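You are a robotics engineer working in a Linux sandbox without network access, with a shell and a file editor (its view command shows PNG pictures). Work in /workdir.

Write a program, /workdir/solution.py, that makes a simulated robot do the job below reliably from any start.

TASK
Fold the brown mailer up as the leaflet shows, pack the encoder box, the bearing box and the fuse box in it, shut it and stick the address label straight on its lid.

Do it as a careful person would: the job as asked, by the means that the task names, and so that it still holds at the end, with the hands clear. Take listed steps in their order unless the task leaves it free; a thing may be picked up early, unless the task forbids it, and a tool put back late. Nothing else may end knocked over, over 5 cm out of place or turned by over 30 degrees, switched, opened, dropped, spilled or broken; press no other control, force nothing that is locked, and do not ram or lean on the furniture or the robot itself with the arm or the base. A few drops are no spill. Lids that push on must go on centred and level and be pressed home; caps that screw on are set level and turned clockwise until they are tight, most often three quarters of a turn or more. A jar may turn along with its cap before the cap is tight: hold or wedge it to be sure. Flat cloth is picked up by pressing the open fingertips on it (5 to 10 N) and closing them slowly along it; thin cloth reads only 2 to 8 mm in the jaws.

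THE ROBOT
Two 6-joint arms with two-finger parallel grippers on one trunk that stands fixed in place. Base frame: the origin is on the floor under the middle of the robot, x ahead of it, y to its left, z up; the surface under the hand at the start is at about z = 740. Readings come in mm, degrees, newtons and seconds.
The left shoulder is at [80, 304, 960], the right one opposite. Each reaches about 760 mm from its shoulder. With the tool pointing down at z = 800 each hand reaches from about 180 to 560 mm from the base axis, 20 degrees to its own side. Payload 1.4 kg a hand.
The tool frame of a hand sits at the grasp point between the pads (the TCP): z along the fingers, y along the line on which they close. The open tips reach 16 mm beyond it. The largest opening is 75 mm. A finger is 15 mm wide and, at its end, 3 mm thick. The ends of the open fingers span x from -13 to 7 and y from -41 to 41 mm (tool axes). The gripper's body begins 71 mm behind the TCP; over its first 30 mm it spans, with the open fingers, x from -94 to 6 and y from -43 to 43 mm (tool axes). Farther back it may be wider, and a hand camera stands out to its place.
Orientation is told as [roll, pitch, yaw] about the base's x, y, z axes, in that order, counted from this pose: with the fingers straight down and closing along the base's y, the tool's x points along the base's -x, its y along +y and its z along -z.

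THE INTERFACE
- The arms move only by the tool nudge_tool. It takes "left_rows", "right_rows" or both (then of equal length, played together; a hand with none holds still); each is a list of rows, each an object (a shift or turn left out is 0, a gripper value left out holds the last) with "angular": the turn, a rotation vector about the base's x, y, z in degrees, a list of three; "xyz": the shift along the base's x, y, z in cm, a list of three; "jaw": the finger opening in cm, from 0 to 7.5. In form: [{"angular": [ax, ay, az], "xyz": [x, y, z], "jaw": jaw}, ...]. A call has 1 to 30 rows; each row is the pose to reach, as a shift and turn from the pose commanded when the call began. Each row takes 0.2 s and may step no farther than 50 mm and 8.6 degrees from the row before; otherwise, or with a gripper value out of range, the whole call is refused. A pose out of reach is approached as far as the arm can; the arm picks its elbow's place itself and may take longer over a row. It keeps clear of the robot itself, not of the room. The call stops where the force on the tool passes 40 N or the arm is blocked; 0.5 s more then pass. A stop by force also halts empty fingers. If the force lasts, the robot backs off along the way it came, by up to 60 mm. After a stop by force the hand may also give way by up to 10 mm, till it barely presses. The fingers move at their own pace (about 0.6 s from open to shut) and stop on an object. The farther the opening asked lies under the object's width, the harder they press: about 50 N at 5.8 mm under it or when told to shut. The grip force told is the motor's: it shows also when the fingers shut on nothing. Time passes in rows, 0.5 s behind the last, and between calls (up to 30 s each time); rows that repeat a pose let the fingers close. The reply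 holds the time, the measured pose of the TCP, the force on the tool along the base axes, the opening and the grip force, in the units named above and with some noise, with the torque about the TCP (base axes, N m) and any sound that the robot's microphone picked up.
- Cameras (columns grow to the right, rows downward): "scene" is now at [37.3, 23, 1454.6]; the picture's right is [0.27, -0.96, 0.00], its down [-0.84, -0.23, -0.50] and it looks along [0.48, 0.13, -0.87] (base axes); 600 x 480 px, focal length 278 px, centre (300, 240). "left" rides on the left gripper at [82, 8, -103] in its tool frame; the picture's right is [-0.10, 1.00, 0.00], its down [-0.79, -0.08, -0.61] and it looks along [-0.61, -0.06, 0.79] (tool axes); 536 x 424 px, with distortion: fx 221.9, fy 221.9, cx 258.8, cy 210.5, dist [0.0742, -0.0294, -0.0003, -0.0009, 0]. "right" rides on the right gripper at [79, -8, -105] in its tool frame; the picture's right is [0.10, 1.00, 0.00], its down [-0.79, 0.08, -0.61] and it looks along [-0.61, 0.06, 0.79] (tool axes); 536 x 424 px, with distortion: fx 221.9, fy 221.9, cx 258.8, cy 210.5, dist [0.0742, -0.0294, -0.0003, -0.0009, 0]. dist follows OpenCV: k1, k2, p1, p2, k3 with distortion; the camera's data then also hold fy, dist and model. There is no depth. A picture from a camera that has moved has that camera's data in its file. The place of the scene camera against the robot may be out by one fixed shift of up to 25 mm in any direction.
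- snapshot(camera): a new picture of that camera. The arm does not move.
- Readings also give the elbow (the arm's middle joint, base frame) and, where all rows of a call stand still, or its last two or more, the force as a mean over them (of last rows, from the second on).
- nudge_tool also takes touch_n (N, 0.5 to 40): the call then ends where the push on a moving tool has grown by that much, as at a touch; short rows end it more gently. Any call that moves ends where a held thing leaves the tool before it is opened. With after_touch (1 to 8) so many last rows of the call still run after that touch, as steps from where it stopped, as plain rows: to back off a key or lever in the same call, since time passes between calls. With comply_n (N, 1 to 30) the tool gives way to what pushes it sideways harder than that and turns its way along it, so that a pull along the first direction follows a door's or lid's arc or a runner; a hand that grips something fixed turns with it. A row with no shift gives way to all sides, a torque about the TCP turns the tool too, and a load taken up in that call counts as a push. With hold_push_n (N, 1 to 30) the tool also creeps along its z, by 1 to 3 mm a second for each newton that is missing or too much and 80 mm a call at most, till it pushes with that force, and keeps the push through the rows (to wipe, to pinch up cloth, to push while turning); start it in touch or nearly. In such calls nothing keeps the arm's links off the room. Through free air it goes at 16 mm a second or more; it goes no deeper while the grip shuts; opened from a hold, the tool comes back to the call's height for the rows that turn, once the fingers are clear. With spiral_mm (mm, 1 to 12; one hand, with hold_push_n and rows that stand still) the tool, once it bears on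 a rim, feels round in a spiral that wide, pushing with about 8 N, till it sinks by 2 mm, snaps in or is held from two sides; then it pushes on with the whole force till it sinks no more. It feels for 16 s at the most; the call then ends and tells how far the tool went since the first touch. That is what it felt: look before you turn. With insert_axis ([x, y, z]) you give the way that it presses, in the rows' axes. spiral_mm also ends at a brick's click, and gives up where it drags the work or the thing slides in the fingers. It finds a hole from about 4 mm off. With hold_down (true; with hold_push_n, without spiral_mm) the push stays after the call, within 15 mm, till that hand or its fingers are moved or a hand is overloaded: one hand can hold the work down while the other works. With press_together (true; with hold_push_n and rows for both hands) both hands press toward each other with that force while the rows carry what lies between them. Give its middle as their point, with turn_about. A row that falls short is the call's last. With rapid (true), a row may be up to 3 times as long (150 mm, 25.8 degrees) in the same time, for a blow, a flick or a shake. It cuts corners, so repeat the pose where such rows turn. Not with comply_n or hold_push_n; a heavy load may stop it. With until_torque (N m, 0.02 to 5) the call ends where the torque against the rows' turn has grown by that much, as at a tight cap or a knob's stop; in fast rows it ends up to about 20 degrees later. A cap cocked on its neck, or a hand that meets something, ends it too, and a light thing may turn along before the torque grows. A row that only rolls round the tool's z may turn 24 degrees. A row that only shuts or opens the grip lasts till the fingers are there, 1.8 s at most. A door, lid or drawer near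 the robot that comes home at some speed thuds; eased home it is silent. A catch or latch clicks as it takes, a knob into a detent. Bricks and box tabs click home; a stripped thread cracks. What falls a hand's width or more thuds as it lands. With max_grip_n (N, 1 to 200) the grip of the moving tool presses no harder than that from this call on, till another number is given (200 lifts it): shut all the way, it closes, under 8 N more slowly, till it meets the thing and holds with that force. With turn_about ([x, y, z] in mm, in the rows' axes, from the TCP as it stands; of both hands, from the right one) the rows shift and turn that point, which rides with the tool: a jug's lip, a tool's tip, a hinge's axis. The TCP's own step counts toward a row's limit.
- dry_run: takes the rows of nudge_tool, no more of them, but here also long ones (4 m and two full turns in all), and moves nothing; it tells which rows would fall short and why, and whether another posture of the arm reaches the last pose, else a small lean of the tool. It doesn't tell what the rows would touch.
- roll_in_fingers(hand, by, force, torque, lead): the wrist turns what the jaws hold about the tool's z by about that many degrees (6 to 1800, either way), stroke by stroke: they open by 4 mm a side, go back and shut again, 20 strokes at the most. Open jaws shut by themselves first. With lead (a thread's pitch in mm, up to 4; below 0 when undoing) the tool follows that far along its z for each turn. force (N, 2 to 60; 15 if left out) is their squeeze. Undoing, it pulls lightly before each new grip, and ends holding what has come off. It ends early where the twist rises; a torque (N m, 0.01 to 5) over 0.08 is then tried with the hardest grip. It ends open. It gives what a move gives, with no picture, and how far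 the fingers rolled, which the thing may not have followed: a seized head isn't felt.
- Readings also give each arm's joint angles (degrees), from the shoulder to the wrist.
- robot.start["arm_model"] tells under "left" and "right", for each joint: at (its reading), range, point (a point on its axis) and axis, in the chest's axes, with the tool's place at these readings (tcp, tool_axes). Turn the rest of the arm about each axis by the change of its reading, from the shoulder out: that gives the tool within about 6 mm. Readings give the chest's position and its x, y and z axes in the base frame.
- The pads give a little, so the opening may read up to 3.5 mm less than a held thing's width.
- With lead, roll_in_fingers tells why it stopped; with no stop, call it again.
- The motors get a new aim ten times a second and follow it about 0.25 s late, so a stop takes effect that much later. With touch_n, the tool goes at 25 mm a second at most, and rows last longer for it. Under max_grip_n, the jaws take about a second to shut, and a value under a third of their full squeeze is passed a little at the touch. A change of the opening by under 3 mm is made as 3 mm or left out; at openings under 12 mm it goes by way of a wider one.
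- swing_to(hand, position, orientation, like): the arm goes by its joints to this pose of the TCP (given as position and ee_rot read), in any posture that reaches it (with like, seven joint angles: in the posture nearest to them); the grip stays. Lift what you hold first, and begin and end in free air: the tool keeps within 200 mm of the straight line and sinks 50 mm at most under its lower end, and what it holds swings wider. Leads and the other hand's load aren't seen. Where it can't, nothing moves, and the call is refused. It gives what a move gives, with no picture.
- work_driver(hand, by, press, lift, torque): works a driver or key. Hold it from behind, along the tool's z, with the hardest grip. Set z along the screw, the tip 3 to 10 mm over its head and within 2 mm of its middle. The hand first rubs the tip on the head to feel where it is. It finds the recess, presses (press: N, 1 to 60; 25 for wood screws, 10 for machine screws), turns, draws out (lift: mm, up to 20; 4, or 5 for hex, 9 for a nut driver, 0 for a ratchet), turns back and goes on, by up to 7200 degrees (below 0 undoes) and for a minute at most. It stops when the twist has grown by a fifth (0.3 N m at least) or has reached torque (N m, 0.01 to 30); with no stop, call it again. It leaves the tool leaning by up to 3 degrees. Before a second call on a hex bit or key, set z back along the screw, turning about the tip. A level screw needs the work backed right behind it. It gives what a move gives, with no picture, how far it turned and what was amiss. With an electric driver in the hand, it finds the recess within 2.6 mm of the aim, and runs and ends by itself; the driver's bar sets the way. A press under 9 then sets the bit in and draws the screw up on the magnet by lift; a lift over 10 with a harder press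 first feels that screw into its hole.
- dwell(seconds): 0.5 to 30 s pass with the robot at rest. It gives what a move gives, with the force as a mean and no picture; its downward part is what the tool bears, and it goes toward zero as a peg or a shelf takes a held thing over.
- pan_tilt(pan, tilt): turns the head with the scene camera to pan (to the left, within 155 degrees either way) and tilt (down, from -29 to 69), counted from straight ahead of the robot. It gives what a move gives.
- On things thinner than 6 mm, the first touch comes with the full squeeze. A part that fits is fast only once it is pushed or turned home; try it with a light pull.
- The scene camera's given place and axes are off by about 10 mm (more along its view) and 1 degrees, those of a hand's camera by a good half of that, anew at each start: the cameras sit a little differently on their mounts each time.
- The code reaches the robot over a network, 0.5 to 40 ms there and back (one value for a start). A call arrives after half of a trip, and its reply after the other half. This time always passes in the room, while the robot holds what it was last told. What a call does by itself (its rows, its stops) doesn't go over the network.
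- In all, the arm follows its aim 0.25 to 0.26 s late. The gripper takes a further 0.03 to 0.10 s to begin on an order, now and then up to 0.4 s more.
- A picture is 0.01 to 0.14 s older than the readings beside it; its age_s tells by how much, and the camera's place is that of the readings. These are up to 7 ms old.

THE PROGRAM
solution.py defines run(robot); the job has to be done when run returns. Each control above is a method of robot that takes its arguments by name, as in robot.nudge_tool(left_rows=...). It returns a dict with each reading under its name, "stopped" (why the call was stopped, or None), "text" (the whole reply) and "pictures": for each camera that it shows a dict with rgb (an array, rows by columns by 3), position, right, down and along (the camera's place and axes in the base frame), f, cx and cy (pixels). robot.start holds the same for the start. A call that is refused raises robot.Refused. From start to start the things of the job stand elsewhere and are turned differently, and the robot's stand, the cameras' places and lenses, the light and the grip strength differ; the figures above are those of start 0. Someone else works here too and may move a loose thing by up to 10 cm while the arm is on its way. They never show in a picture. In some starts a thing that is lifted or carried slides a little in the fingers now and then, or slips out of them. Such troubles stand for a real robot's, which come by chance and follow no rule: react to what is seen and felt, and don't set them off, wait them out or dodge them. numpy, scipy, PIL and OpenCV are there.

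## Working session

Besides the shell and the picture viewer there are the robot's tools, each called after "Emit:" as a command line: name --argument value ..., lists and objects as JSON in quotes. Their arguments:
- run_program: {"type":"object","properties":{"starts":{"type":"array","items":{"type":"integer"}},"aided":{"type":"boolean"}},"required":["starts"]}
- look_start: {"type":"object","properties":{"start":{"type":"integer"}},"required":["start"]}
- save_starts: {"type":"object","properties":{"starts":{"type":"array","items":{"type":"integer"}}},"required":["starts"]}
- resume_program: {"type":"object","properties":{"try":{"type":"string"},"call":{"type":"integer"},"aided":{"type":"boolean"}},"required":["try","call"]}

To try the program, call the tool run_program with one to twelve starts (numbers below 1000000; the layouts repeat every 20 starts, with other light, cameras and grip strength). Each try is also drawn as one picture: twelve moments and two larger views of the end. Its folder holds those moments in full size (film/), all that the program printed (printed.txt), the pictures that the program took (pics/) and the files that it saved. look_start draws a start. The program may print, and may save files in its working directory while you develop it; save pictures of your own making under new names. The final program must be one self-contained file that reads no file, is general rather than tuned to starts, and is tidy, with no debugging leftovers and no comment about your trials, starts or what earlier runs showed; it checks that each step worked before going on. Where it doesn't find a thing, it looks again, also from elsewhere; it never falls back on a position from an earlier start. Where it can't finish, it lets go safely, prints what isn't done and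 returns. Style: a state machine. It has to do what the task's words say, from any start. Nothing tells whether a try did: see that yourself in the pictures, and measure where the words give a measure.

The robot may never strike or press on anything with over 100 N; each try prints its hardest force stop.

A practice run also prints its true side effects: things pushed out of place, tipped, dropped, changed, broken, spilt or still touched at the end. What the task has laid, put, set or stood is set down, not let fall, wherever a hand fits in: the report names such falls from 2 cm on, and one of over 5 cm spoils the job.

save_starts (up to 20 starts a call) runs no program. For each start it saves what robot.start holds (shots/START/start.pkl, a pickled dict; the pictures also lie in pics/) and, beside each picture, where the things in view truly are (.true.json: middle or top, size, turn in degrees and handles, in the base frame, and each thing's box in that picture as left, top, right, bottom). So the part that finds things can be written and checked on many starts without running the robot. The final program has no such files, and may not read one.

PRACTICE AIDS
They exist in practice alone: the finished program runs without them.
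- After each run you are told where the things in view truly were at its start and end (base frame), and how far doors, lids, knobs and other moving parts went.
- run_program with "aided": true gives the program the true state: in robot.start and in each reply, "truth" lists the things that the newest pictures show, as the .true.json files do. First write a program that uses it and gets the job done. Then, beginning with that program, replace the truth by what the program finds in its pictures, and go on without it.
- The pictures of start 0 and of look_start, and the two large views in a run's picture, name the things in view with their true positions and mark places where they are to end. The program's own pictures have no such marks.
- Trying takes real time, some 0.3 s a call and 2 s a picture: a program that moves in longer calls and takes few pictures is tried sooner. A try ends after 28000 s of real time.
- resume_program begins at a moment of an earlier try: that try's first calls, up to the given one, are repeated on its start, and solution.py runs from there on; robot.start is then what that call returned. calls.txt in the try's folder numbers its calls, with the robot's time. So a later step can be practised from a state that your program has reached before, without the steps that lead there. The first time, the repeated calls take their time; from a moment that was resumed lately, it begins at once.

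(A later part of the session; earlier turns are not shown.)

```bash
cd /workdir; cat src/f_work.py src/g_plan.py
```

```text
# ------------------------------------------------------- working on the card

TIP = np.array([1.0, 0, 16])        # the middle of the fingers' ends
OUTER, INNER = 1, -1
CREASE = 0.6                        # N mm with which each millimetre of a crease resists


def ray(angle):
    """The direction of a flap that is bent by this angle, as (inward, up)."""
    return np.array([-cosd(angle), sind(angle)])


def blend(keys, rows):
    """Rows of numbers that lead evenly from each key to the next."""
    keys = np.array(keys, float)
    return [a + (b - a) * (i + 1) / rows for a, b in zip(keys, keys[1:]) for i in range(rows)]


class Bench:
    """One hand's work across a crease of the mailer, told as (inward, up) from a point on the crease.

    The fingers close in that plane. The hand is the one whose camera then faces the robot."""

    def __init__(self, rig, mailer, hinge, out, camera_side, tilt=0.0):
        self.rig, self.origin, self.tilt = rig, mailer.pose([*hinge, -CARD / 2]), tilt
        self.axes = np.array([-mailer.pose.R @ out, Z])
        self.camera_side = mailer.pose.R @ camera_side
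        self.arm, self.other = (rig.left, rig.right)[::1 if np.cross(out, camera_side)[2] > 0 else -1]

    def hand(self, at, lean, width=0.0, pad=OUTER):
        """The tool's pose with one pad's end at a point and the hand's top leaning outward."""
        R = tool_axes(np.array([sind(lean), -cosd(lean)]) @ self.axes, self.camera_side) @ turn(-Y * self.tilt)
        middle = np.asarray(at) + pad * width / 2 * np.array([cosd(lean), sind(lean)])
        return Pose(self.origin + middle @ self.axes - R @ TIP, R)

    def pad(self, pad):
        """Where one pad's end is now."""
        pose = self.arm.pose
        across = self.axes @ pose.R[:, 1]
        return self.axes @ (pose(TIP) - self.origin) - pad * self.arm.width / 2 * across * np.sign(across[0])

    def step(self, at, lean, width=0.0, pad=OUTER, jaw=None, push=(0, 0)):
        return Step(self.hand(at, lean, width, pad), jaw, np.asarray(push, float) @ self.axes)

    def play(self, steps, settle=1, **options):
        return self.rig.play({self.arm: steps}, settle, **options)

    def enter(self, step, drop=30, jaw=0):
        above = step.pose.shifted(Z * drop)
        self.rig.reach(self.arm, above, jaw)
        self.play(line(above, step.pose, mm=12))

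    def rise(self, height=40):
        self.play(line(self.arm.goal, self.arm.goal.shifted(Z * height), mm=20), 0)

    def hold(self, inward, lean, aside=0.0, force=18):
        """The other hand presses the card down with its closed fingers, leaning away."""
        pose = self.hand((inward, CARD / 2), -lean).shifted(self.camera_side * aside)
        self.rig.reach(self.other, pose.shifted(Z * 25), 0)
        steps = line(pose.shifted(Z * 25), pose.shifted(-3 * Z), mm=8)
        self.rig.play({self.other: steps + [Step(steps[-1].pose, push=-Z * force * k) for k in (0.5, 1)]}, 1)

    def let_go(self):
        pose = self.other.pose
        self.rig.play({self.other: [Step(pose)] + line(pose, pose.shifted(Z * 30))})

    def crack(self, length, width, tilt=42, force=22):
        """Breaks a flat crease: one pad takes the flap's edge, the other presses inside the crease, the hand tips inward."""
        table = -CARD / 2
        outer = lambda gap, lean=7, up=0, **how: self.step((-length - gap, table + up), lean, width, **how)
        self.enter(outer(8, up=12), jaw=width)
        self.play(line(self.arm.goal, outer(8).pose, mm=5) + [outer(8, push=(0, -3))]
                  + [outer(gap, push=(2.5, -2.5)) for gap in (4, 0, -3, -4)])
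        gap = -length - self.pad(OUTER)[0]
        self.play([outer(gap, lean, push=(0, -force * k)) for lean, k in ((5, 0.15), (3, 0.2), (2.3, 0.35), (2.3, 0.5))])
        at = np.array([self.pad(INNER)[0], CARD / 2])
        inner = lambda lean, width, k, jaw=None, off=(0, 0): self.step(at + off, lean, width, INNER, jaw, (0, -force * k))
        self.play([inner(2.3, width, 0.7, width - 4), inner(1.3, width - 1, 1), inner(0.3, width - 1, 1),
                   inner(-0.7, width - 2, 1, width - 11)], 2, max_grip_n=8)
        at[0], held = self.pad(INNER)[0], self.arm.width
        self.play([inner(-lean, held, 1) for lean in np.linspace(3, tilt, round(tilt / 3.5))])
        loose = min(self.arm.width + 3.5, 75)
        self.play([inner(-tilt, self.arm.width, 0.35)], 0)
        self.play([inner(-tilt, loose, 0.2, loose), inner(-tilt, loose, 0, off=(0, 2)), inner(-tilt, loose, 0, off=(-2, 6))]
                  + [inner(-tilt + 4 * i, loose, 0, off=(-2 - 2 * i, 6 + 13 * i)) for i in (1, 2, 3)], 0, max_grip_n=200)

    def behind(self, angle, radius, lean, push=0.0, base=(0, 0)):
        """The closed fingers' ends on the back of a flap."""
        at = base + ray(angle) * radius - ray(angle + 90) * (CARD / 2 + 3)
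        return self.step(np.maximum(at, [-999, 2.5]), lean, jaw=0, push=ray(angle + 90) * push)

    def sweep(self, keys, crease, rows=5):
        """Turns a cracked flap with the closed fingers; the keys are (angle, radius, lean)."""
        self.enter(self.behind(*keys[0]))
        rows = np.array([keys[0]] + blend(keys, rows))
        self.play([self.behind(*row, 1.2 * CREASE * crease / row[1] * (row[0] > last[0])) for last, row in zip(rows, rows[1:])])


def bench_for(rig, mailer, flap):
    """The bench at a flap's crease, the flap's length and the opening that spans it."""
    kind, s, e = (*flap, 0, 0)[:3] if isinstance(flap, tuple) else (flap, 1, 0)
    hinge, out, camera_side, length, width = {
        "wing": ((s * WING_HINGE, 170.5), s * X, -Y, 63.7, 69),
        "ear": ((s * EAR_HINGE, e * 80), s * X, -Y, 41.7, 52),
        "inner": ((s * INNER_HINGE, -24), s * X, s * Y, 71.3, 74),
        "tuck": ((-15, TUCK_HINGE), Y, -X, 65.9, 70),
        "wall": ((-30, s * HALF_DEPTH), s * Y, -X, 72.5, 75)}[kind]
    return Bench(rig, mailer, hinge, out, camera_side), length, width


def crack(rig, mailer, flap, swap):
    bench, length, width = bench_for(rig, mailer, flap)
    if swap:
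        bench.arm = bench.other
    bench.crack(length, width, 27 if "inner" in flap else 42)


def fold_tuck(rig, mailer):
    bench = bench_for(rig, mailer, "tuck")[0]
    bench.hold(72, 36)
    bench.sweep([(0, 84, 40), (0, 50, 40), (45, 48, 40), (90, 44, 40), (135, 38, 36), (178, 32, 34)], 144)
    bench.play([bench.behind(180, 32, 34, 7)], 2)
    bench.play([bench.behind(*row) for row in blend([(180, 32, 34), (130, 36, 34), (80, 42, 35)], 4)], 0)
    bench.rise()
    bench.let_go()


def raise_back(rig, mailer):
    """Gets under the cracked tuck flap and lifts the lid by it, which bends the back wall's crease."""
    bench = Bench(rig, mailer, (-15, HALF_DEPTH), Y, -X)
    bench.hold(74, 42)
    bench.sweep([(0, 245, 40), (0, 204, 40), (20, 209, 40), (50, 209, 42), (80, 185, 42), (105, 130, 40), (131, 105, 36)], 170)
    bench.play([bench.behind(*row) for row in blend([(131, 105, 36), (90, 130, 42), (58, 190, 42), (48, 240, 42)], 3)], 0)
    bench.let_go()


def raise_front(rig, mailer, top=116):
    bench = bench_for(rig, mailer, ("wall", -1))[0]
    bench.hold(48, 18)
    bench.sweep([(0, 90, 40), (0, 60, 40), (45, 58, 42), (85, 56, 42), (top, 56, 36)], 170)
    bench.play([bench.behind(*row) for row in blend([(top, 56, 36), (80, 58, 42), (45, 66, 42), (35, 90, 42)], 3)], 0)
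    bench.rise()
    bench.let_go()


def pinch_front(rig, mailer, arm):
    """Takes the leaning front wall between the fingers and sets it upright."""
    bench = bench_for(rig, mailer, ("wall", -1))[0]
    bench.arm, angle = arm, mailer["wall", -1]
    at = lambda angle, lean, width: bench.step(ray(angle) * 38, lean, jaw=width)
    bench.enter(at(angle, 10, 60), drop=60, jaw=60)
    bench.play([at(*row) for row in blend([(angle, 10, 60), (80, 10, 8), (80, 10, 0)], 4)], 2)
    bench.play([Step(at(a, 90 - a, 0).pose.shifted(-5 * Z), push=-3 * Z) for a in (83, 87, 90)])
    return bench


def carry(rig, arm, start, end):
    """Slides the mailer, which the hand holds, from one pose to another."""
    grip, way = start.inv() * arm.goal, end.minus(start)
    n = int(max(abs(way[5]) / 6, np.linalg.norm(way[:3]) / 20)) + 1
    rig.play({arm: [Step(start.nudged(way * (k + 1) / n) * grip, push=-2 * Z) for k in range(n)]}, 1)


def drop_front(rig, mailer, arm, angle=50):
    bench = bench_for(rig, mailer, ("wall", -1))[0]
    bench.arm = arm
    bench.play([bench.step(ray(a) * 33, 0, jaw=width) for a, width in blend([(90, 0), (80, 25), (angle, 70)], 3)])
    bench.rise(70)


def side_bench(rig, mailer, s, aside=0.0):
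    return Bench(rig, mailer, (s * HALF_LENGTH, aside), s * X, s * Y)


def ear_path(mailer, s, e):
    """The steps that bring the closed fingers behind an ear, turn it inward and take them away again."""
    ear, wall = ("ear", s, e), ("wall", e)
    outward, behind_wall = mailer.pose.R @ (s * X), mailer.pose.R @ (e * Y)
    R = tool_axes(-sind(41) * outward - cosd(41) * Z, Z)

    def behind(angle, radius=28, gap=0.0, load=1.0):
        risen = load * np.interp(angle, (0, 15, 60, 105), (0, 1, 0.9, 0.1)) * np.clip(78 - mailer[wall], 0, 24)
        frame = mailer.bent({wall: mailer[wall] + risen, ear: angle}).frame(ear)
        normal = frame.R[:, 2]
        gap += CARD + np.abs(normal @ R[:, :2]) @ [8, 3]
        at = frame([s * (EAR_HINGE + radius), e * (HALF_DEPTH + 38), -gap])
        return Step(Pose(at - R @ TIP, R), 0, 1.5 * load * min(angle / 15, 1) * normal)

    start = behind(0, 32).pose.shifted(24 * behind_wall)
    beside = start.shifted(40 * outward + 25 * Z)
    off = behind(50, 30, 6, 0.3).pose
    return ([Step(beside)] + line(beside, start, mm=15),
            line(start, behind(0).pose, mm=10) + [behind(angle) for angle in np.linspace(7, 112, 16)],
            [behind(angle, load=0.6) for angle in (95, 78, 60)] + line(off, off.shifted(45 * outward + 25 * Z), mm=18))


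def fold_ear(rig, mailer, s, e):
    """Pokes an ear of the leaning front or back wall inward from behind; the wall rises under the push."""
    entry, push, back = ear_path(mailer, s, e)
    rig.reach(rig.left, entry[0].pose, 0)
    rig.play({rig.left: entry[1:]}, 1)
    rig.play({rig.left: push}, 1)
    rig.play({rig.left: back})


def curl_side(rig, mailer, s):
    """Lifts a side by its cracked inner wall, then pushes it over just behind its top, which breaks that crease too.

    The finger slides toward the top only while the side is slack: under load it would fold the inner wall alone."""
    bench = side_bench(rig, mailer, s, 5 * s)

    def behind(outer, top, inner, radius, width=0.0, force=0.0):
        angle = outer + top + inner
        normal = ray(angle + 90)
        at = WALL * ray(outer) + 7 * ray(outer + top) + radius * ray(angle) - normal * (1.5 + 3 * abs(sind(angle + 43)))
        return bench.step(np.maximum(at, [-999, 1.5]), 43, width, INNER, width, normal * force)

    lift = [(0, 0, 0, 88, 0, 0), (0, 0, 0, 60, 0, 0), (15, 4, 15, 58, 0, 0.4), (42, 6, 19, 58, 0, 0.5), (74, 8, 22, 59, 0, 0.6)]
    deeper = [lift[-1], (44, 0, 10, 55, 0, 0), (46, 0, 10, 19, 0, 0)]
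    over = [deeper[-1], (66, 3, 13, 19, 20, 0.3), (87, 5, 17, 20, 46, 0.5), (99, 9, 22, 22, 48, 0.5)]
    bench.enter(behind(*lift[0]))
    for keys in (lift, deeper, over):
        bench.play([behind(*row) for row in blend(keys, 4)])
    down = [(24, 92, 43, 48), (39, 78, 35, 54), (34, 62, 20, 46), (31, 47, 10, 38)]
    for k in range(3): bench.play([bench.step((inward, up), lean, width, INNER, width) for inward, up, lean, width in blend(down[k:k+2], 3)])
    return bench


def seat_tab(bench):
    """Pinches the doubled wall until its tab stands over the slot and strokes it down; tells whether it clicked."""
    on = lambda up, width, push=0, inward=-1.5: bench.step((inward, up), 0, width, jaw=width, push=(0, -push))
    bench.play([on(12, 32, inward=-4), on(12, 26, inward=-3), on(12, 21), on(15, 16), on(19, 16)])
    clicks = bench.rig.clicks
    for width in (9, 10, 8, 9, 7, 9):
        clicked = bench.rig.clicks > clicks
        bench.play([on(up, width, push) for up, push in ((19, 1), (16, 2), (13, 3), (9, 4), (6, 5))], 2)
        bench.play([on(up, 16) for up in (10, 14, 19)])
        if clicked:
            break
    return bench.rig.clicks > clicks


def wall_grip(s, camera_side, aside=0.0):
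    """The tool's pose, in the mailer's frame, with the fingers on either side of a locked side wall."""
    R = tool_axes(-Z, camera_side * Y)
    return Pose([s * (HALF_LENGTH - 0.5), aside, 45] - R @ TIP, R)


def take_wall(rig, arm, pose):
    rig.reach(arm, pose.shifted(45 * Z), 40)
    rig.play({arm: line(arm.goal, pose, mm=14) + [Step(pose, 20), Step(pose, 14)]})
    rig.play({arm: [Step(pose, 0)]}, 2, max_grip_n=25)


def leave_wall(rig, arm):
    pose = arm.goal
    rig.play({arm: [Step(pose, 34)] * 2 + line(pose, pose.shifted(45 * Z), mm=18)}, max_grip_n=200)


def lift_over(rig, arm, start, end, height):
    """Carries the mailer, which the hand holds, through the air from one pose to another."""
    grip, way = start.inv() * arm.goal, end.minus(start)
    n = int(max(abs(way[5]) / 7, np.linalg.norm(way[:3]) / 25)) + 1
    poses = [(start.nudged(way * k / n) * grip).shifted(height * Z) for k in range(n + 1)]
    rig.play({arm: line(arm.goal, poses[0], mm=20) + [Step(pose) for pose in poses[1:]]}, 1)
    rig.play({arm: line(poses[-1], end * grip, mm=15)}, 1)


def leaning(mailer, back, right=0.0, camera_side=-X):
    """Tool axes with the hand's top leaning toward the mailer's back and its right."""
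    return mailer.pose.R @ tool_axes(-np.array([np.tan(np.radians(right)), np.tan(np.radians(back)), 1]), camera_side)


def touch(frame, point, R, face=-1, gap=0.0, push=0.0):
    """The step that brings the closed fingers' ends onto a panel's outer (-1) or inner (1) face."""
    gap += CARD / 2 + np.abs(frame.R[:, 2] @ R[:, :2]) @ [8, 3]
    return Step(Pose(frame([*point, face * gap - CARD / 2]) - R @ TIP, R), 0, -face * push * frame.R[:, 2])


def press(rig, arm, point, R, force, drop=25):
    """Sets the closed fingers down on a point and keeps them pressed there."""
    pose = Pose(point - R @ TIP, R)
    rig.reach(arm, pose.shifted(Z * drop), 0)
    steps = line(arm.goal, pose.shifted(Z * 12), mm=20) + line(pose.shifted(Z * 12), pose.shifted(-3 * Z), mm=8)
    rig.play({arm: steps + [Step(steps[-1].pose, push=-Z * force * k) for k in (0.5, 1)]}, 1)


def let_go(rig, arm, height=30):
    pose = arm.pose
    rig.play({arm: [Step(pose)] + line(pose, pose.shifted(Z * height), mm=20)})


def set_walls(rig, mailer):
    """Pushes the back and front walls upright against each other, until the ears snap under the side walls' tops."""
    def on(e, angle, push=0.0, gap=0.0, radius=55):
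        frame = mailer.bent({("wall", e): angle}).frame(("wall", e))
        return touch(frame, (-30, e * (HALF_DEPTH + radius)), leaning(mailer, e * 44), gap=gap, push=push)

    left, right = rig.left, rig.right
    press(rig, right, mailer.pose([-30, 18, 0]), leaning(mailer, -36), 18)
    start = on(1, mailer["wall", 1]).pose
    rig.reach(left, start.shifted(mailer.pose.R @ [0, 70, 0]), 0)
    rig.go(left, start, mm=15)
    rig.play({left: [on(1, a, 3) for a in np.linspace(mailer["wall", 1], 78, 5)] + [on(1, 85, push) for push in (3, 5, 7, 8)]}, 2)
    rig.play({left: [on(1, 90, 1), on(1, 90)]}, 1)
    let_go(rig, right, 30)
    rig.reach(right, on(-1, mailer["wall", -1] - 10, radius=95).pose, 0)
    rig.go(right, on(-1, mailer["wall", -1] - 5).pose, mm=12)
    rig.play({right: [on(-1, a, 2) for a in np.linspace(mailer["wall", -1], 78, 6)]}, 1)
    rig.play({arm: [on(e, angle, push) for push in (3, 5, 7, 8)] for arm, e, angle in ((left, 1, 90), (right, -1, 85))}, 2)
    rig.play({arm: [on(e, 90, gap=gap) for gap in (0, 12, 30, 50)] for arm, e in ((left, 1), (right, -1))})


def front_grip(s, lean=18.0):
    """The tool's pose, in the mailer's frame, with the fingers on either side of the upright front wall near one end."""
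    R = tool_axes([-s * sind(lean), 0, -cosd(lean)], s * X)
    return Pose([s * 30, -HALF_DEPTH, 50] - R @ TIP, R)


def fold_wing(rig, mailer, s):
    """Folds a wing of the upright lid right over, so that it springs back no farther than square."""
    arm = rig.right if s > 0 else rig.left

    def behind(angle, give, radius, back, out, gap, push):
        frame = mailer.bent({"lid": mailer["lid"] + give, ("wing", s): angle}).frame(("wing", s))
        return touch(frame, (s * (WING_HINGE + radius), LID_HINGE + 48), leaning(mailer, back, s * out, -s * X), gap=gap, push=push)

    over = [(0, 0, 48, 6, 40, 20, 0), (0, 0, 48, 6, 40, 0, 0), (25, 8, 49, 4, 42, 0, 1.8), (65, 5, 49, 0, 44, 0, 1.8),
            (105, -2, 48, -8, 47, 0, 1.3), (145, -6, 45, -21, 50, 0, 1.2), (176, -14, 42, -28, 50, 0, 1.7)]
    back = [(140, -4, 46, -15, 49, 0, 0), (80, 0, 48, 0, 45, 8, 0)]
    start = behind(*over[0]).pose
    rig.reach(arm, start.shifted(-30 * start.R[:, 2]), 0)
    rig.go(arm, start, mm=15)
    rig.play({arm: [behind(*row) for row in blend(over, 4)]}, 15)
    rig.play({arm: [behind(*row) for row in blend(over[-1:] + back, 4)]})
    rig.go(arm, arm.goal.shifted(-35 * arm.goal.R[:, 2]))


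def open_lid(rig, mailer, most=-80):
    """Hooks the tuck flap from the side and bends the lid back."""
    def hook(angle, gap=0.0, push=0.0):
        frame = mailer.bent({"lid": angle, "tuck": mailer["tuck"] + max(angle - mailer["lid"], -25) / 5}).frame("tuck")
        R = leaning(mailer, np.interp(angle, (-60, 0), (0, -12)), np.interp(angle, (-60, 0), (-25, -42)))
        return touch(frame, (-40, TUCK_HINGE + 32), R, 1, gap, push)

    start = hook(mailer["lid"], 20).pose
    rig.reach(rig.left, start.shifted(-50 * start.R[:, 2]), 0)
    rig.play({rig.left: line(rig.left.goal, start, mm=15) + [hook(a, push=1) for a in np.linspace(mailer["lid"], most, 14)]}, 1)
    rig.play({rig.left: [hook(a) for a in np.linspace(most, -30, 6)]})
    rig.go(rig.left, rig.left.goal.shifted(40 * Z))


def bend_tuck(rig, mailer, lid=-108, most=122):
    """Takes the tuck flap by its edge and leads it down behind the box, which bends both its crease and the lid's."""
    def on(lid, tuck, width, beyond=0.0):
        frame = mailer.bent({"lid": lid, "tuck": tuck}).frame("tuck")
        R = frame.R @ tool_axes([sind(35), -cosd(35), 0], -X)
        return Step(Pose(frame([0, TUCK_HINGE + 40, -CARD / 2]) - R @ (TIP + Z * beyond), R), width)

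    start = mailer["lid"], mailer["tuck"]
    rig.reach(rig.left, on(*start, 50, 45).pose, 50)
    rig.play({rig.left: line(rig.left.goal, on(*start, 50).pose, mm=15) + [on(*start, 14)] * 2})
    rig.play({rig.left: [on(*start, 0)]}, 2, max_grip_n=20)
    rig.play({rig.left: [on(*row, 0) for row in blend([start, (lid, most)], 14)]}, 1)
    rig.take(rig.robot.dwell(seconds=10))
    rest = 0.6 * (lid + 15), 0.6 * (most - 15)
    rig.play({rig.left: [on(*row, 0) for row in blend([(lid, most), rest], 8)]})
    rig.play({rig.left: [on(*rest, 40)] * 2 + line(on(*rest, 40).pose, on(*rest, 40, 45).pose, mm=20)}, max_grip_n=200)

# ------------------------------------------------ where to put the mailer

def yielded(step):
    """Roughly the pose that has to be commanded for a step's push."""
    twist = np.cross(step.pose.R @ WRIST_TO_TCP / 1000, step.push) / STIFFNESS[-1]
    return step.pose.nudged(np.r_[2 * step.push + np.cross(twist, step.pose.R @ WRIST_TO_TCP), np.degrees(twist)])


def thinned(poses, mm=14.0, deg=6.0):
    kept = []
    for pose in poses:
        if not any(np.linalg.norm(pose.p - k.p) < mm and np.trace(pose.R.T @ k.R) > 1 + 2 * cosd(deg) for k in kept):
            kept.append(pose)
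    return kept


class Sketch:
    """Stands in for the rig and only notes the steps that some work on the mailer takes, in the mailer's frame."""

    class Hand:
        def __init__(self, side):
            self.side, self.steps, self.width = side, [], 0.0

    def __init__(self, work, mailer):
        self.left, self.right = self.Hand("left"), self.Hand("right")
        work(self, Mailer((0, 0, 0), mailer.angles))

    def reach(self, arm, pose, jaw=None):
        self.play({arm: [Step(pose, jaw)]})

    def play(self, paths, settle=0, **options):
        for arm, steps in paths.items():
            for step in steps:
                arm.width = arm.width if step.jaw is None else step.jaw
                arm.steps.append(Step(step.pose, arm.width, step.push))
            arm.pose = arm.goal = steps[-1].pose
        return True


def placed(places, points):
    """Points of the mailer's frame for each of many places (x, y, yaw)."""
    c, s = cosd(places[:, 2:]), sind(places[:, 2:])
    x, y, z = np.asarray(points, float).T
    return np.stack([places[:, :1] + c * x - s * y, places[:, 1:2] + s * x + c * y, z + 0 * c], -1)


def reach_left(arm, steps, places):
    """For each place of the mailer, the degrees that the arm has to spare over the steps."""
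    spare = np.full(len(places), 30.0)
    turns = Rotation.from_euler("z", places[:, 2:], degrees=True).as_matrix()
    for pose in thinned([yielded(step) for step in steps] + [step.pose for step in steps]):
        live = np.nonzero(spare > 0)[0]
        margin = arm.margin(Pose(placed(places[live], [pose.p])[:, 0], turns[live] @ pose.R))
        spare[live] = np.minimum(spare[live], np.where(trunk_gap(placed(places[live], pose(BULK))) > 0, margin, -1))
    return spare
```

```bash
cd /workdir; cat src/g_scene.py t13.py src/dev.py expbase.py
```

```text
# ------------------------------------------------- the table and what is on it

CELL = 5.0
CELLS = np.stack(np.meshgrid(np.arange(0, 1100, CELL), np.arange(-1000, 1000, CELL), [0.0], indexing="ij"), -1)[:, :, 0]
GOODS = {"encoder box": (85, 52, 16), "bearing box": (75, 48, 16), "fuse box": (65, 42, 16)}
LABEL, FEEDER, FEEDER_BEHIND = (55, 72, 0), (120, 118, 75), 47.0
LABEL_LEVEL = TABLE + FEEDER[2]


def top_view(view, image, z):
    return sample(image.astype(np.float32), view.project(CELLS + Z * z), 0)


def cell_of(points):
    return np.clip(np.round((points[..., :2] - CELLS[0, 0, :2]) / CELL).astype(int), 0, np.array(CELLS.shape[:2]) - 1)


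def best_place(layers, step):
    """The place (x, y, yaw) at which the least of the layers' means is highest; a layer is a top view and points on it."""
    best = -np.inf, None
    for yaw in range(-180, 180, step):
        means = []
        for raster, points in layers:
            cells = np.round(points @ turn(Z * yaw)[:2, :2].T / CELL).astype(int)
            half = np.abs(cells).max()
            kernel = np.zeros((2 * half + 1,) * 2, np.float32)
            kernel[tuple((cells + half).T)] = 1
            means.append(cv2.filter2D(raster, -1, kernel / kernel.sum(), borderType=cv2.BORDER_CONSTANT))
        score = np.min(means, 0)
        if score.max() > best[0]:
            best = score.max(), np.r_[CELLS.reshape(-1, 3)[score.argmax(), :2], yaw]
    return best


def patch(width, depth, centre=(0, 0)):
    return np.mgrid[-width / 2:width / 2:4, -depth / 2:depth / 2:4].reshape(2, -1).T + centre


class Block:
    """An upright cuboid; its pose is at the middle of its underside."""

    def __init__(self, size, place, level=TABLE):
        self.size, self.place, self.level = np.array(size, float), np.array(place, float), level
        self.pose = flat_pose(place[0], place[1], level, place[2])
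        self.top = level + size[2]
        self.corners = self.pose((np.array(list(np.ndindex(2, 2, 2))) - [0.5, 0.5, 0]) * size)

    def gap(self, points):
        """How far points lie from it."""
        local = (points - self.pose.p) @ self.pose.R - Z * self.size[2] / 2
        beyond = np.abs(local) - self.size / 2
        return np.linalg.norm(np.maximum(beyond, 0), axis=-1) + np.minimum(beyond.max(-1), 0)

    def outline(self, view):
        return cv2.convexHull(view.project(self.corners).astype(np.float32))[:, 0]

    def edge(self, view, contrast):
        """By how much the contrast drops along its outline, and the share of the outline that is in view."""
        corners = self.outline(view)
        sides = np.roll(corners, -1, 0) - corners
        points = (corners + sides * np.linspace(0.08, 0.92, 14)[:, None, None]).reshape(-1, 2)
        outward, lengths = np.tile(unit(sides[:, ::-1] * [1, -1] + 1e-9), (14, 1)), np.tile(np.linalg.norm(sides, axis=1), 14)
        weights = lengths * (sample(view.open, points, 0) == 1)
        drop = sample(contrast, points - 1.5 * outward, 0) - sample(contrast, points + 1.5 * outward, 0)
        return drop @ weights / (weights.sum() + 0.1 * lengths.sum()), weights.sum() / lengths.sum()

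    def fitted(self, view, contrast, reach):
        """Moved to where its outline suits the picture best."""
        best = self
        for step in reach * 0.5 ** np.arange(6):
            blurred = cv2.GaussianBlur(contrast, (0, 0), 0.3 + step * view.f[0] / np.linalg.norm(view.pose.p - self.pose.p) / 2)
            for _ in range(4):
                tries = [best] + [Block(self.size, best.place + step * way, self.level) for way in np.r_[np.eye(3), -np.eye(3)]]
                best = max(tries, key=lambda block: block.edge(view, blurred)[0])
                if best is tries[0]:
                    break
        return best


def colourfulness(view, name):
    """How strongly each pixel shows a box's colour: yellow, blue or red."""
    r, g, b = np.moveaxis(view.soft, -1, 0)
    excess = {"encoder box": np.minimum(r, 1.25 * g) - b - 0.6 * np.abs(r - g), "bearing box": 1.5 * (b - r), "fuse box": r - g - np.abs(g - b)}[name]
    return np.clip(excess / (view.light + 0.5 * view.light / view.shade) * 3 - 0.6, 0, 1)


def find_box(view, name, level=TABLE, near=None):
    """The box that a view shows best, perhaps near a point, or None."""
    size, contrast = GOODS[name], colourfulness(view, name) * view.open
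    count, labels = cv2.connectedComponents(cv2.dilate((contrast > 0.4).astype(np.uint8), np.ones((3, 3))))
    found = []
    for i in 1 + np.argsort(-np.bincount(labels.ravel())[1:])[:4]:
        ground = view.on_level(np.argwhere((labels == i) & (contrast > 0.4))[:, ::-1], level + 0.7 * size[2])
        middle, extent, yaw = cv2.minAreaRect(ground[:, :2].astype(np.float32))
        if 35 < max(extent) < 1.5 * size[0] and (near is None or np.linalg.norm(middle - near[:2]) < 160):
            for guess in (yaw, yaw + 90):
                box = Block(size, (*middle, guess), level).fitted(view, contrast, 6)
                drop, seen = box.edge(view, contrast)
                white = sample(view.shade * (1 - contrast), view.project(box.pose(np.c_[patch(*np.multiply(size[:2], 0.55)), ] @ np.eye(3)[:2] + Z * size[2])), 0)
                found.append((drop * (seen > 0.55) * min(np.percentile(white, 75) / 0.6, 1), box))
    score, box = max(found, key=lambda each: each[0], default=(0, None))
    return box if score > 0.25 else None


def find_label(view):
    """The label on its feeder, or None."""
    white = np.clip(3 * view.shade - 1.3, 0, 1) * (view.tint < -0.1) * view.open
    dark = (view.tint < -0.45) * (view.shade < 0.65) * view.open
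    around = patch(FEEDER[0] - 14, FEEDER[1] - 14, (0, FEEDER_BEHIND))
    around = around[(np.abs(around) > np.array(LABEL[:2]) / 2 + 5).any(1)]
    score, place = best_place([(top_view(view, white, LABEL_LEVEL), patch(LABEL[0] - 4, LABEL[1] - 4)),
                               (top_view(view, dark, LABEL_LEVEL), around)], 6)
    return Block(LABEL, place, LABEL_LEVEL).fitted(view, np.clip(view.shade, 0.3, 0.9), 4) if score > 0.55 else None


def feeder_under(label):
    return Block(FEEDER, (*label.pose([0, FEEDER_BEHIND, 0])[:2], label.place[2]))


def find_blank(view):
    """The flat blank, or None."""
    card = np.clip(1.5 - 2 * np.abs(view.tint - 1), 0, 1) * (view.shade > 0.5) * view.open
    points = np.argwhere(PANEL_MAP[::8, ::8] >= 0)[:, ::-1] * 4.0 - 300
    score, place = best_place([(top_view(view, card, TABLE + CARD), points)], 6)
    return Mailer(place) if score > 0.5 else None


class Table:
    """The table's top and what stands on it, from a view of it all."""

    def __init__(self, view, blank, feeder, boxes):
        self.feeder, self.boxes = feeder, boxes
        known = cv2.resize(blank.silhouette(view).astype(np.uint8), view.light.shape[::-1])
        for block in [feeder, *boxes.values()]:
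            cv2.fillConvexPoly(known, np.round(block.outline(view)).astype(np.int32), 1)
        known = np.maximum(cv2.dilate(known, np.ones((13, 13))), view.open < 1)
        tint = cv2.GaussianBlur(view.tint, (0, 0), 1)
        bare = top_view(view, (np.abs(tint) < 0.21) & (view.shade > 0.3), TABLE) > 0.5
        labels = cv2.connectedComponents(cv2.morphologyEx(bare.astype(np.uint8), cv2.MORPH_OPEN, np.ones((4, 4))))[1]
        sizes = np.bincount(labels.ravel()) * (np.arange(labels.max() + 1) > 0)
        hull = cv2.convexHull(np.argwhere(sizes[labels] > 0.12 * sizes.max())[:, ::-1].astype(np.int32))
        top = cv2.fillConvexPoly(np.zeros(bare.shape, np.uint8), hull, 1)
        self.inside = cv2.distanceTransform(top, cv2.DIST_L2, 5) * CELL
        strange = (self.inside > 20) & ~bare & (top_view(view, known, TABLE) < 0.5)
        strange = cv2.morphologyEx(strange.astype(np.uint8), cv2.MORPH_OPEN, np.ones((4, 4)))
        self.room = cv2.distanceTransform(1 - strange, cv2.DIST_L2, 5) * CELL

    def support(self, points):
        """How far points lie inside the table's edge."""
        return self.inside[tuple(np.moveaxis(cell_of(points), -1, 0))]

    def clearance(self, points, boxes=()):
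        """How far points keep off the feeder, the things that are none of the job and the named boxes."""
        gap = np.maximum(self.room[tuple(np.moveaxis(cell_of(points), -1, 0))], points[..., 2] - TABLE - 300)
        return np.min([gap] + [block.gap(points) for block in [self.feeder] + [self.boxes[name] for name in boxes]], 0)
from vt import *
ims=[]
for s in range(10):
    p,t=undump(f'runs/147_start{s}/survey.pkl'); v=View(p); t={**tru(s),**t}; t0=time.time()
    v.balance(v.table_colour([440,0,740],(130,450)))
    B=find_blank(v); o=t['brown mailer']; TB=Mailer([*o['centre'][:2],o['yaw']]); e0=B.place-TB.place; t1=time.time()
    B=Fit([v],B,doubts(8,4)).mailer; e1=B.place-TB.place
    v.doubt=np.array([15.]*3+[1.]*3); F=Fit([v],TB,doubts()); v=F.views[0]; t2=time.time()
    lab=find_label(v); t3=time.time(); bx={n:find_box(v,n) for n in GOODS}; t4=time.time()
    err=lambda b,n,p=360:None if b is None else np.r_[b.place[:2]-t[n]['centre'][:2],wrap(b.place[2]-t[n]['yaw'],p)]
    print(s,e0,e1,F.agreeing,F.expected,'lab',err(lab,'address label'),[err(bx[n],n,180) for n in GOODS],np.diff([t0,t1,t2,t3,t4]))
    T=Table(v,TB,feeder_under(lab),{k:b for k,b in bx.items() if b})
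    im=gam(sample(v.rgb,v.project(CELLS+Z*740),0)); im[T.room==0]=im[T.room==0]//2+np.array([127,0,0],'u1'); im[(T.inside>0)&(T.inside<8)]=(0,255,0)
    ims.append(im[::-1,::-1])
sheet(ims,3,scale=1.3)

import pickle, os, glob
np.set_printoptions(precision=1, suppress=True, linewidth=200)
def truth(o): return {t['name'].replace('brown mailer ',''):t for t in o.get('truth',[])}
def mailer_truth(o):
    t=truth(o)['brown mailer']; return flat_pose(t['centre'][0],t['centre'][1],743,t['yaw'])
def strip(o): return {k:v for k,v in o.items() if k not in('pictures',)}
SHORT={'front wall':'F','back wall':'B','lid':'Lid','tuck flap':'T'}
for s_ in SIDES:
    for a_,b_ in (('outer wall','o'),('wall top','t'),('inner wall','i'),('front ear','fe'),('back ear','be'),('lid wing','w')): SHORT[f'{s_} {a_}']=s_[0].upper()+b_
def angles(o):
    t=truth(o); m=t.get('brown mailer')
    return (f"M{[round(x) for x in m['centre']]} {m['yaw']:.0f} t{m['tilt']:.0f} " if m else '')+' '.join(f"{v}={t[k]['now']:.0f}" for k,v in SHORT.items() if k in t and abs(t[k]['now'])>0.6)
class Counting:
    def __init__(s,robot,n=0): s._r=robot; s.n=n; s.start=robot.start; s.Refused=robot.Refused; s.last=robot.start
    def __getattr__(s,name):
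        f=getattr(s._r,name)
        def call(**k):
            s.n+=1; o=f(**k); s.last=o
            for ln in o['text'].split('\n'):
                if any(w in ln.lower() for w in('sound','click','thud','heard')): print('   SOUND',s.n,ln[:150])
            return o
        return call
def save(obj,rig,name):
    r=rig.robot; rig.robot=None; rep=rig.reply; rig.reply=strip(rep)
    dump((r.n,r.last['clock'] if 'clock' in r.last else rep['clock'],rep['left_position'],rep['right_position'],obj),f'ck_{r.n}_{name}.pkl'); rig.robot=r; rig.reply=rep; print(f'== checkpoint {name}: call {r.n} t={rep["clock"]}')
class Pk(pickle.Pickler):
    def persistent_id(s,o): return o.__name__ if isinstance(o,type) and globals().get(o.__name__) is o and o.__module__==Pose.__module__ else None
class Unp(pickle.Unpickler):
    def persistent_load(s,n): return globals()[n]
def dump(o,f):
    with open(f,'wb') as h: Pk(h).dump(o)
def undump(f): return Unp(open(f,'rb')).load()
def restore(robot):
    """the newest checkpoint whose clock and hands match robot.start"""
    st=robot.start
    if st.get('clock',1)==0: return None
    best=None
    for f in sorted(glob.glob('/workdir/runs/*/ck_*.pkl'),key=os.path.getmtime,reverse=True)[:150]:
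        try: n,t,l,r,obj=Unp(open(f,'rb')).load()
        except Exception: continue
        e=np.abs(np.r_[l,r]-np.r_[st['left_position'],st['right_position']]).max()+min(abs(st['clock']-t),5)
        if best is None or e<best[0]-.3: best=e,f,n,obj
    print('restored',best[1],round(best[0],1)); return best[2:]
import inspect
def quick_cal(rig,blank):
    park={a:Pose([330,-a.link.sign*330,930],from_rpy([0,-10,0])) for a in rig.arms.values()}
    rig.play({a:line(a.goal,park[a]) for a in park}); S=[]
    for a in park:
        s=-a.link.sign
        for yaw,tx,ty,d in ((0,0,0,290),(-45,0,-25,230),(-100,15,0,290),(-90,-30,-15,200),(-20,-35,0,230),(30,0,-15,260),(0,-10,10,190)):
            R=turn([tx*s,ty,0])@turn(Z*s*yaw)@FINGERS_DOWN
            cam=blank.pose([0,30,0])-R@unit([-.3,0,.95])*d; P=Pose(cam-R@[82,0,-103],R)
            P.p[2]=max(P.p[2],815)
            while a.margin(P)<4: P=Pose(P.p+unit(a.link.root-P.p)*[3,3,0],turn(np.cross(P.R[:,2],unit((P.p-a.link.root)*[1,1,0])))@P.R)
            rig.go(a,P,settle=2); v=rig.look(a); v.doubt=np.array([12.]*3+[4.]*3); S.append(Sighting(a,v,blank))
        rig.go(a,park[a],settle=0)
        a.cast=float(np.median([x.view.cast for x in S if x.arm is a]))
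    print([x.agreeing for x in S])
    B,e=calibrate(list(park),[x for x in S if x.agreeing>70],blank); print('cal',B.place,e)
    for a in park: print(a.errors)
    return B
def to_truth(rig,B,M):
    G=M*B.pose.inv()
    for a in rig.arms.values():
        T=G*a.root(a.errors); a.errors[9:12]=rotvec(T.R); a.errors[6:9]=T(a.link.root)-a.link.root; a.goal=a.pose
def resume(robot):
    n,obj=restore(robot); robot=Counting(robot,n); rig=obj[0]; rig.robot=robot; rig.clicks=0; rig.take(robot.start); rig.soft=0
    for a in rig.arms.values():
        if not hasattr(a,'heading'): a.heading=np.zeros(6)
    if not hasattr(rig,'clutter'): rig.clutter=np.zeros((0,3))
    now(rig)
    return (robot,)+tuple(obj)
PARK=lambda a:Pose([330,-a.link.sign*330,930],from_rpy([0,-10,0]))
TRUE={('wall',-1):'front wall',('wall',1):'back wall','lid':'lid','tuck':'tuck flap'}
for s_,n_ in((-1,'left'),(1,'right')): TRUE.update({('outer',s_):n_+' outer wall',('top',s_):n_+' wall top',('inner',s_):n_+' inner wall',('ear',s_,-1):n_+' front ear',('ear',s_,1):n_+' back ear',('wing',s_):n_+' lid wing'})
def now(rig,snap=False):
    o=rig.robot.snapshot(camera='scene') if snap else rig.robot.last
    t=truth(o); A=getattr(rig,'A',np.zeros(len(PANELS))).copy(); P=getattr(rig,'P',None)
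    if 'brown mailer' in t: m=t['brown mailer']; P=[m['centre'][0],m['centre'][1],m['yaw']]; rig.tilt=m['tilt']
    for n,k in TRUE.items():
        if k in t: A[INDEX[n]]=t[k]['now']
    rig.A,rig.P=A,P; rig.mailer=Mailer(P,A); return rig.mailer
def state(rig,only=False):
    m=now(rig); old=getattr(rig,'shown',np.zeros(len(PANELS))); rig.shown=np.where((np.abs(m.angles-old)>.9)|(not only),m.angles,old)
    return f'M{np.round(m.place)} '+(f't{rig.tilt:.0f} ' if getattr(rig,'tilt',0)>.9 else '')+' '.join(f'{SHORT[k]}={m[n]:.0f}' for n,k in TRUE.items() if (abs(m[n]-old[INDEX[n]])>.9 if only else abs(m[n])>.6))
_play=Rig.play
def _shown(self,paths,settle=0,**k):
    fs=[f for f in inspect.stack(0)[1:5] if f.function not in('play','go')]; tag=fs[0].function
    for a,st in paths.items():
        m=min(a.margin(s.pose) for s in st)
        if m<1: print('OUT OF REACH',tag,a.side,round(m,1),st[-1].pose.p,[a.joints_for(s.pose) for s in st if a.margin(s.pose)==m][0])
        if m<-5: raise SystemExit
    ok=_play(self,paths,settle,**k); M=now(self).pose
    if tag not in QUIET or not ok:
        print(f'[{self.robot.n}] {tag}: '+''.join(f'{a.side[0]}{M.inv()(a.pose(TIP))} e{a.pose.minus(a.goal)[:3]@M.R} w{a.width:.0f} ' for a in paths)+state(self,True)+(''.join(f' |{a.side[0]} '+touching(self.mailer,a.pose,a.width,skip=a not in paths) for a in self.arms.values()) if TOUCH else ''))
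    if not ok and not self.soft: raise SystemExit
    return ok
QUIET={'reach','rise'}; TOUCH=[]
Rig.play=_shown
def done(rig,name,*extra,snap=True):
    now(rig,snap); print('##',name,state(rig)); save((rig,)+extra,rig,name)
def park(rig,*arms):
    for a in arms or rig.arms.values(): rig.reach(a,PARK(a))
def run(robot):
    try: main(robot)
    except SystemExit: print('aborted')
DEEP=cv2.distanceTransform((PANEL_MAP>=0).astype('u1'),cv2.DIST_L2,5)/2
def depth(p): i=np.clip((np.asarray(p)[...,:2]+300)*2,0,1199).astype(int); return DEEP[i[...,1],i[...,0]]
def upright(arm,p,lean=10,back=8):
    R=turn(X*lean*arm.link.sign)@turn(-Y*back)@FINGERS_DOWN; return Pose(p-R@TIP,R)
def drag(rig,m,to,N=7):
    T=flat_pose(to[0],to[1],743,to[2]); d=T.minus(m.pose); n=int(max(abs(d[5])/5,np.linalg.norm(d[:3])/14))+1
    way=[m.pose.nudged(d*k/n) for k in range(n+1)]
    g=np.array([(u,v,0) for u in range(-230,231,10) for v in range(-110,271,10)],float); g=g[depth(g)>16]
    mid=way[n//2]; c=mid([0,25,0]); pts={}
    for a in (rig.left,rig.right):
        want=c+Y*-a.link.sign*125; want[0]=np.clip(want[0],385,430)
        pts[a]=g[np.argmin(np.linalg.norm(mid(g)-want,axis=1))]
    tr={a:[upright(a,w(pts[a])) for w in way] for a in pts}
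    rig.play({a:line(a.goal,t[0].shifted(Z*70),jaw=0) for a,t in tr.items()})
    rig.play({a:line(a.goal,t[0].shifted(Z*12))+line(t[0].shifted(Z*12),t[0].shifted(-Z*2),mm=6)+[Step(t[0].shifted(-Z*2),push=-Z*N)] for a,t in tr.items()},settle=1)
    rig.play({a:[Step(q.shifted(-Z*2),push=-Z*N+unit(q.p-p.p)*N*.5) for p,q in zip(t,t[1:])] for a,t in tr.items()},settle=1)
    rig.play({a:[Step(a.pose,push=-Z*N)]*2+[Step(a.pose)]+line(a.pose,a.pose.shifted(Z*70)) for a in tr})
BOXES={'encoder box':(85,52),'bearing box':(75,48),'fuse box':(65,42)}
def above(arm,p,yaw,lean=0):
    az=np.degrees(np.arctan2(*(p-arm.link.root)[1::-1])); yaw=az+wrap(yaw-az,180)
    R=turn(Z*yaw)@FINGERS_DOWN; P=Pose(p-R@TIP,R); way=unit((p-arm.link.root)*[1,1,0])
    for t in range(0,41,2):
        Rt=turn(np.cross(way,Z)*t)@R; P=Pose(p-Rt@TIP,Rt)
        if min(arm.margin(P),arm.margin(P.shifted(Z*60)))>3: break
    return P
def pick(rig,arm,name):
    t=truth(rig.robot.snapshot(camera='scene'))[name]; P=above(arm,np.array([*t['centre'][:2],743.]),t['yaw'])
    rig.play({arm:line(arm.goal,P.shifted(Z*60),jaw=75)+line(P.shifted(Z*60),P,mm=15)},settle=1)
    rig.play({arm:[Step(P,jaw=BOXES[name][1]+6)]*2}); rig.play({arm:[Step(P,jaw=0)]},settle=4,max_grip_n=15); print('picked',name,arm.width,arm.squeeze)
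    rig.go(arm,P.shifted(Z*60),mm=20); return P
def put(rig,arm,P):
    rig.play({arm:line(arm.goal,P.shifted(Z*50))+line(P.shifted(Z*50),P.shifted(-Z*2),mm=12)},settle=1)
    rig.play({arm:[Step(P,jaw=min(75,arm.width+15))]*2+line(P,P.shifted(Z*60),mm=20)},max_grip_n=200)
def tab(rig,s):
    m=now(rig); a=[m[(k,s)] for k in('outer','top','inner')]; p=m.pose.inv()(m.frame(('inner',s))([s*239.4,0,-1.5]))
    return f'ang{np.array(a)} end u{abs(p[0]):.1f} z{p[2]:.1f}'
_g=np.array([(u,v,-1.5) for u in np.arange(-243,244,5.) for v in np.arange(-119,276,5.)]); _o=PANEL_MAP[((_g[:,1]+300)*2).astype(int),((_g[:,0]+300)*2).astype(int)]
FINE,FINE_PANEL=np.vstack([_g[_o>=0],RIM]),np.r_[_o[_o>=0],RIM_PANEL]
def touching(m,pose,w,lim=2,skip=0):
    q=pose.inv()(m.locate(FINE,FINE_PANEL)); out=[]
    for nm,h in zip(('f-','f+','body','wrist','cam'),hand_faces(round(w))):
        if skip and nm[0]=='f': continue
        d=(q@h[:,:3].T+h[:,3]).max(1)-1.5
        for i in np.unique(FINE_PANEL[d<lim]):
            k=np.nonzero(FINE_PANEL==i)[0]; k=k[d[k].argmin()]
            out.append(f"{nm}:{SHORT[TRUE[PANELS[i].name]] if i else 'floor'}{d[k]:.0f}@{q[k].round().astype(int).tolist()}".replace(' ',''))
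    return ' '.join(out)
```

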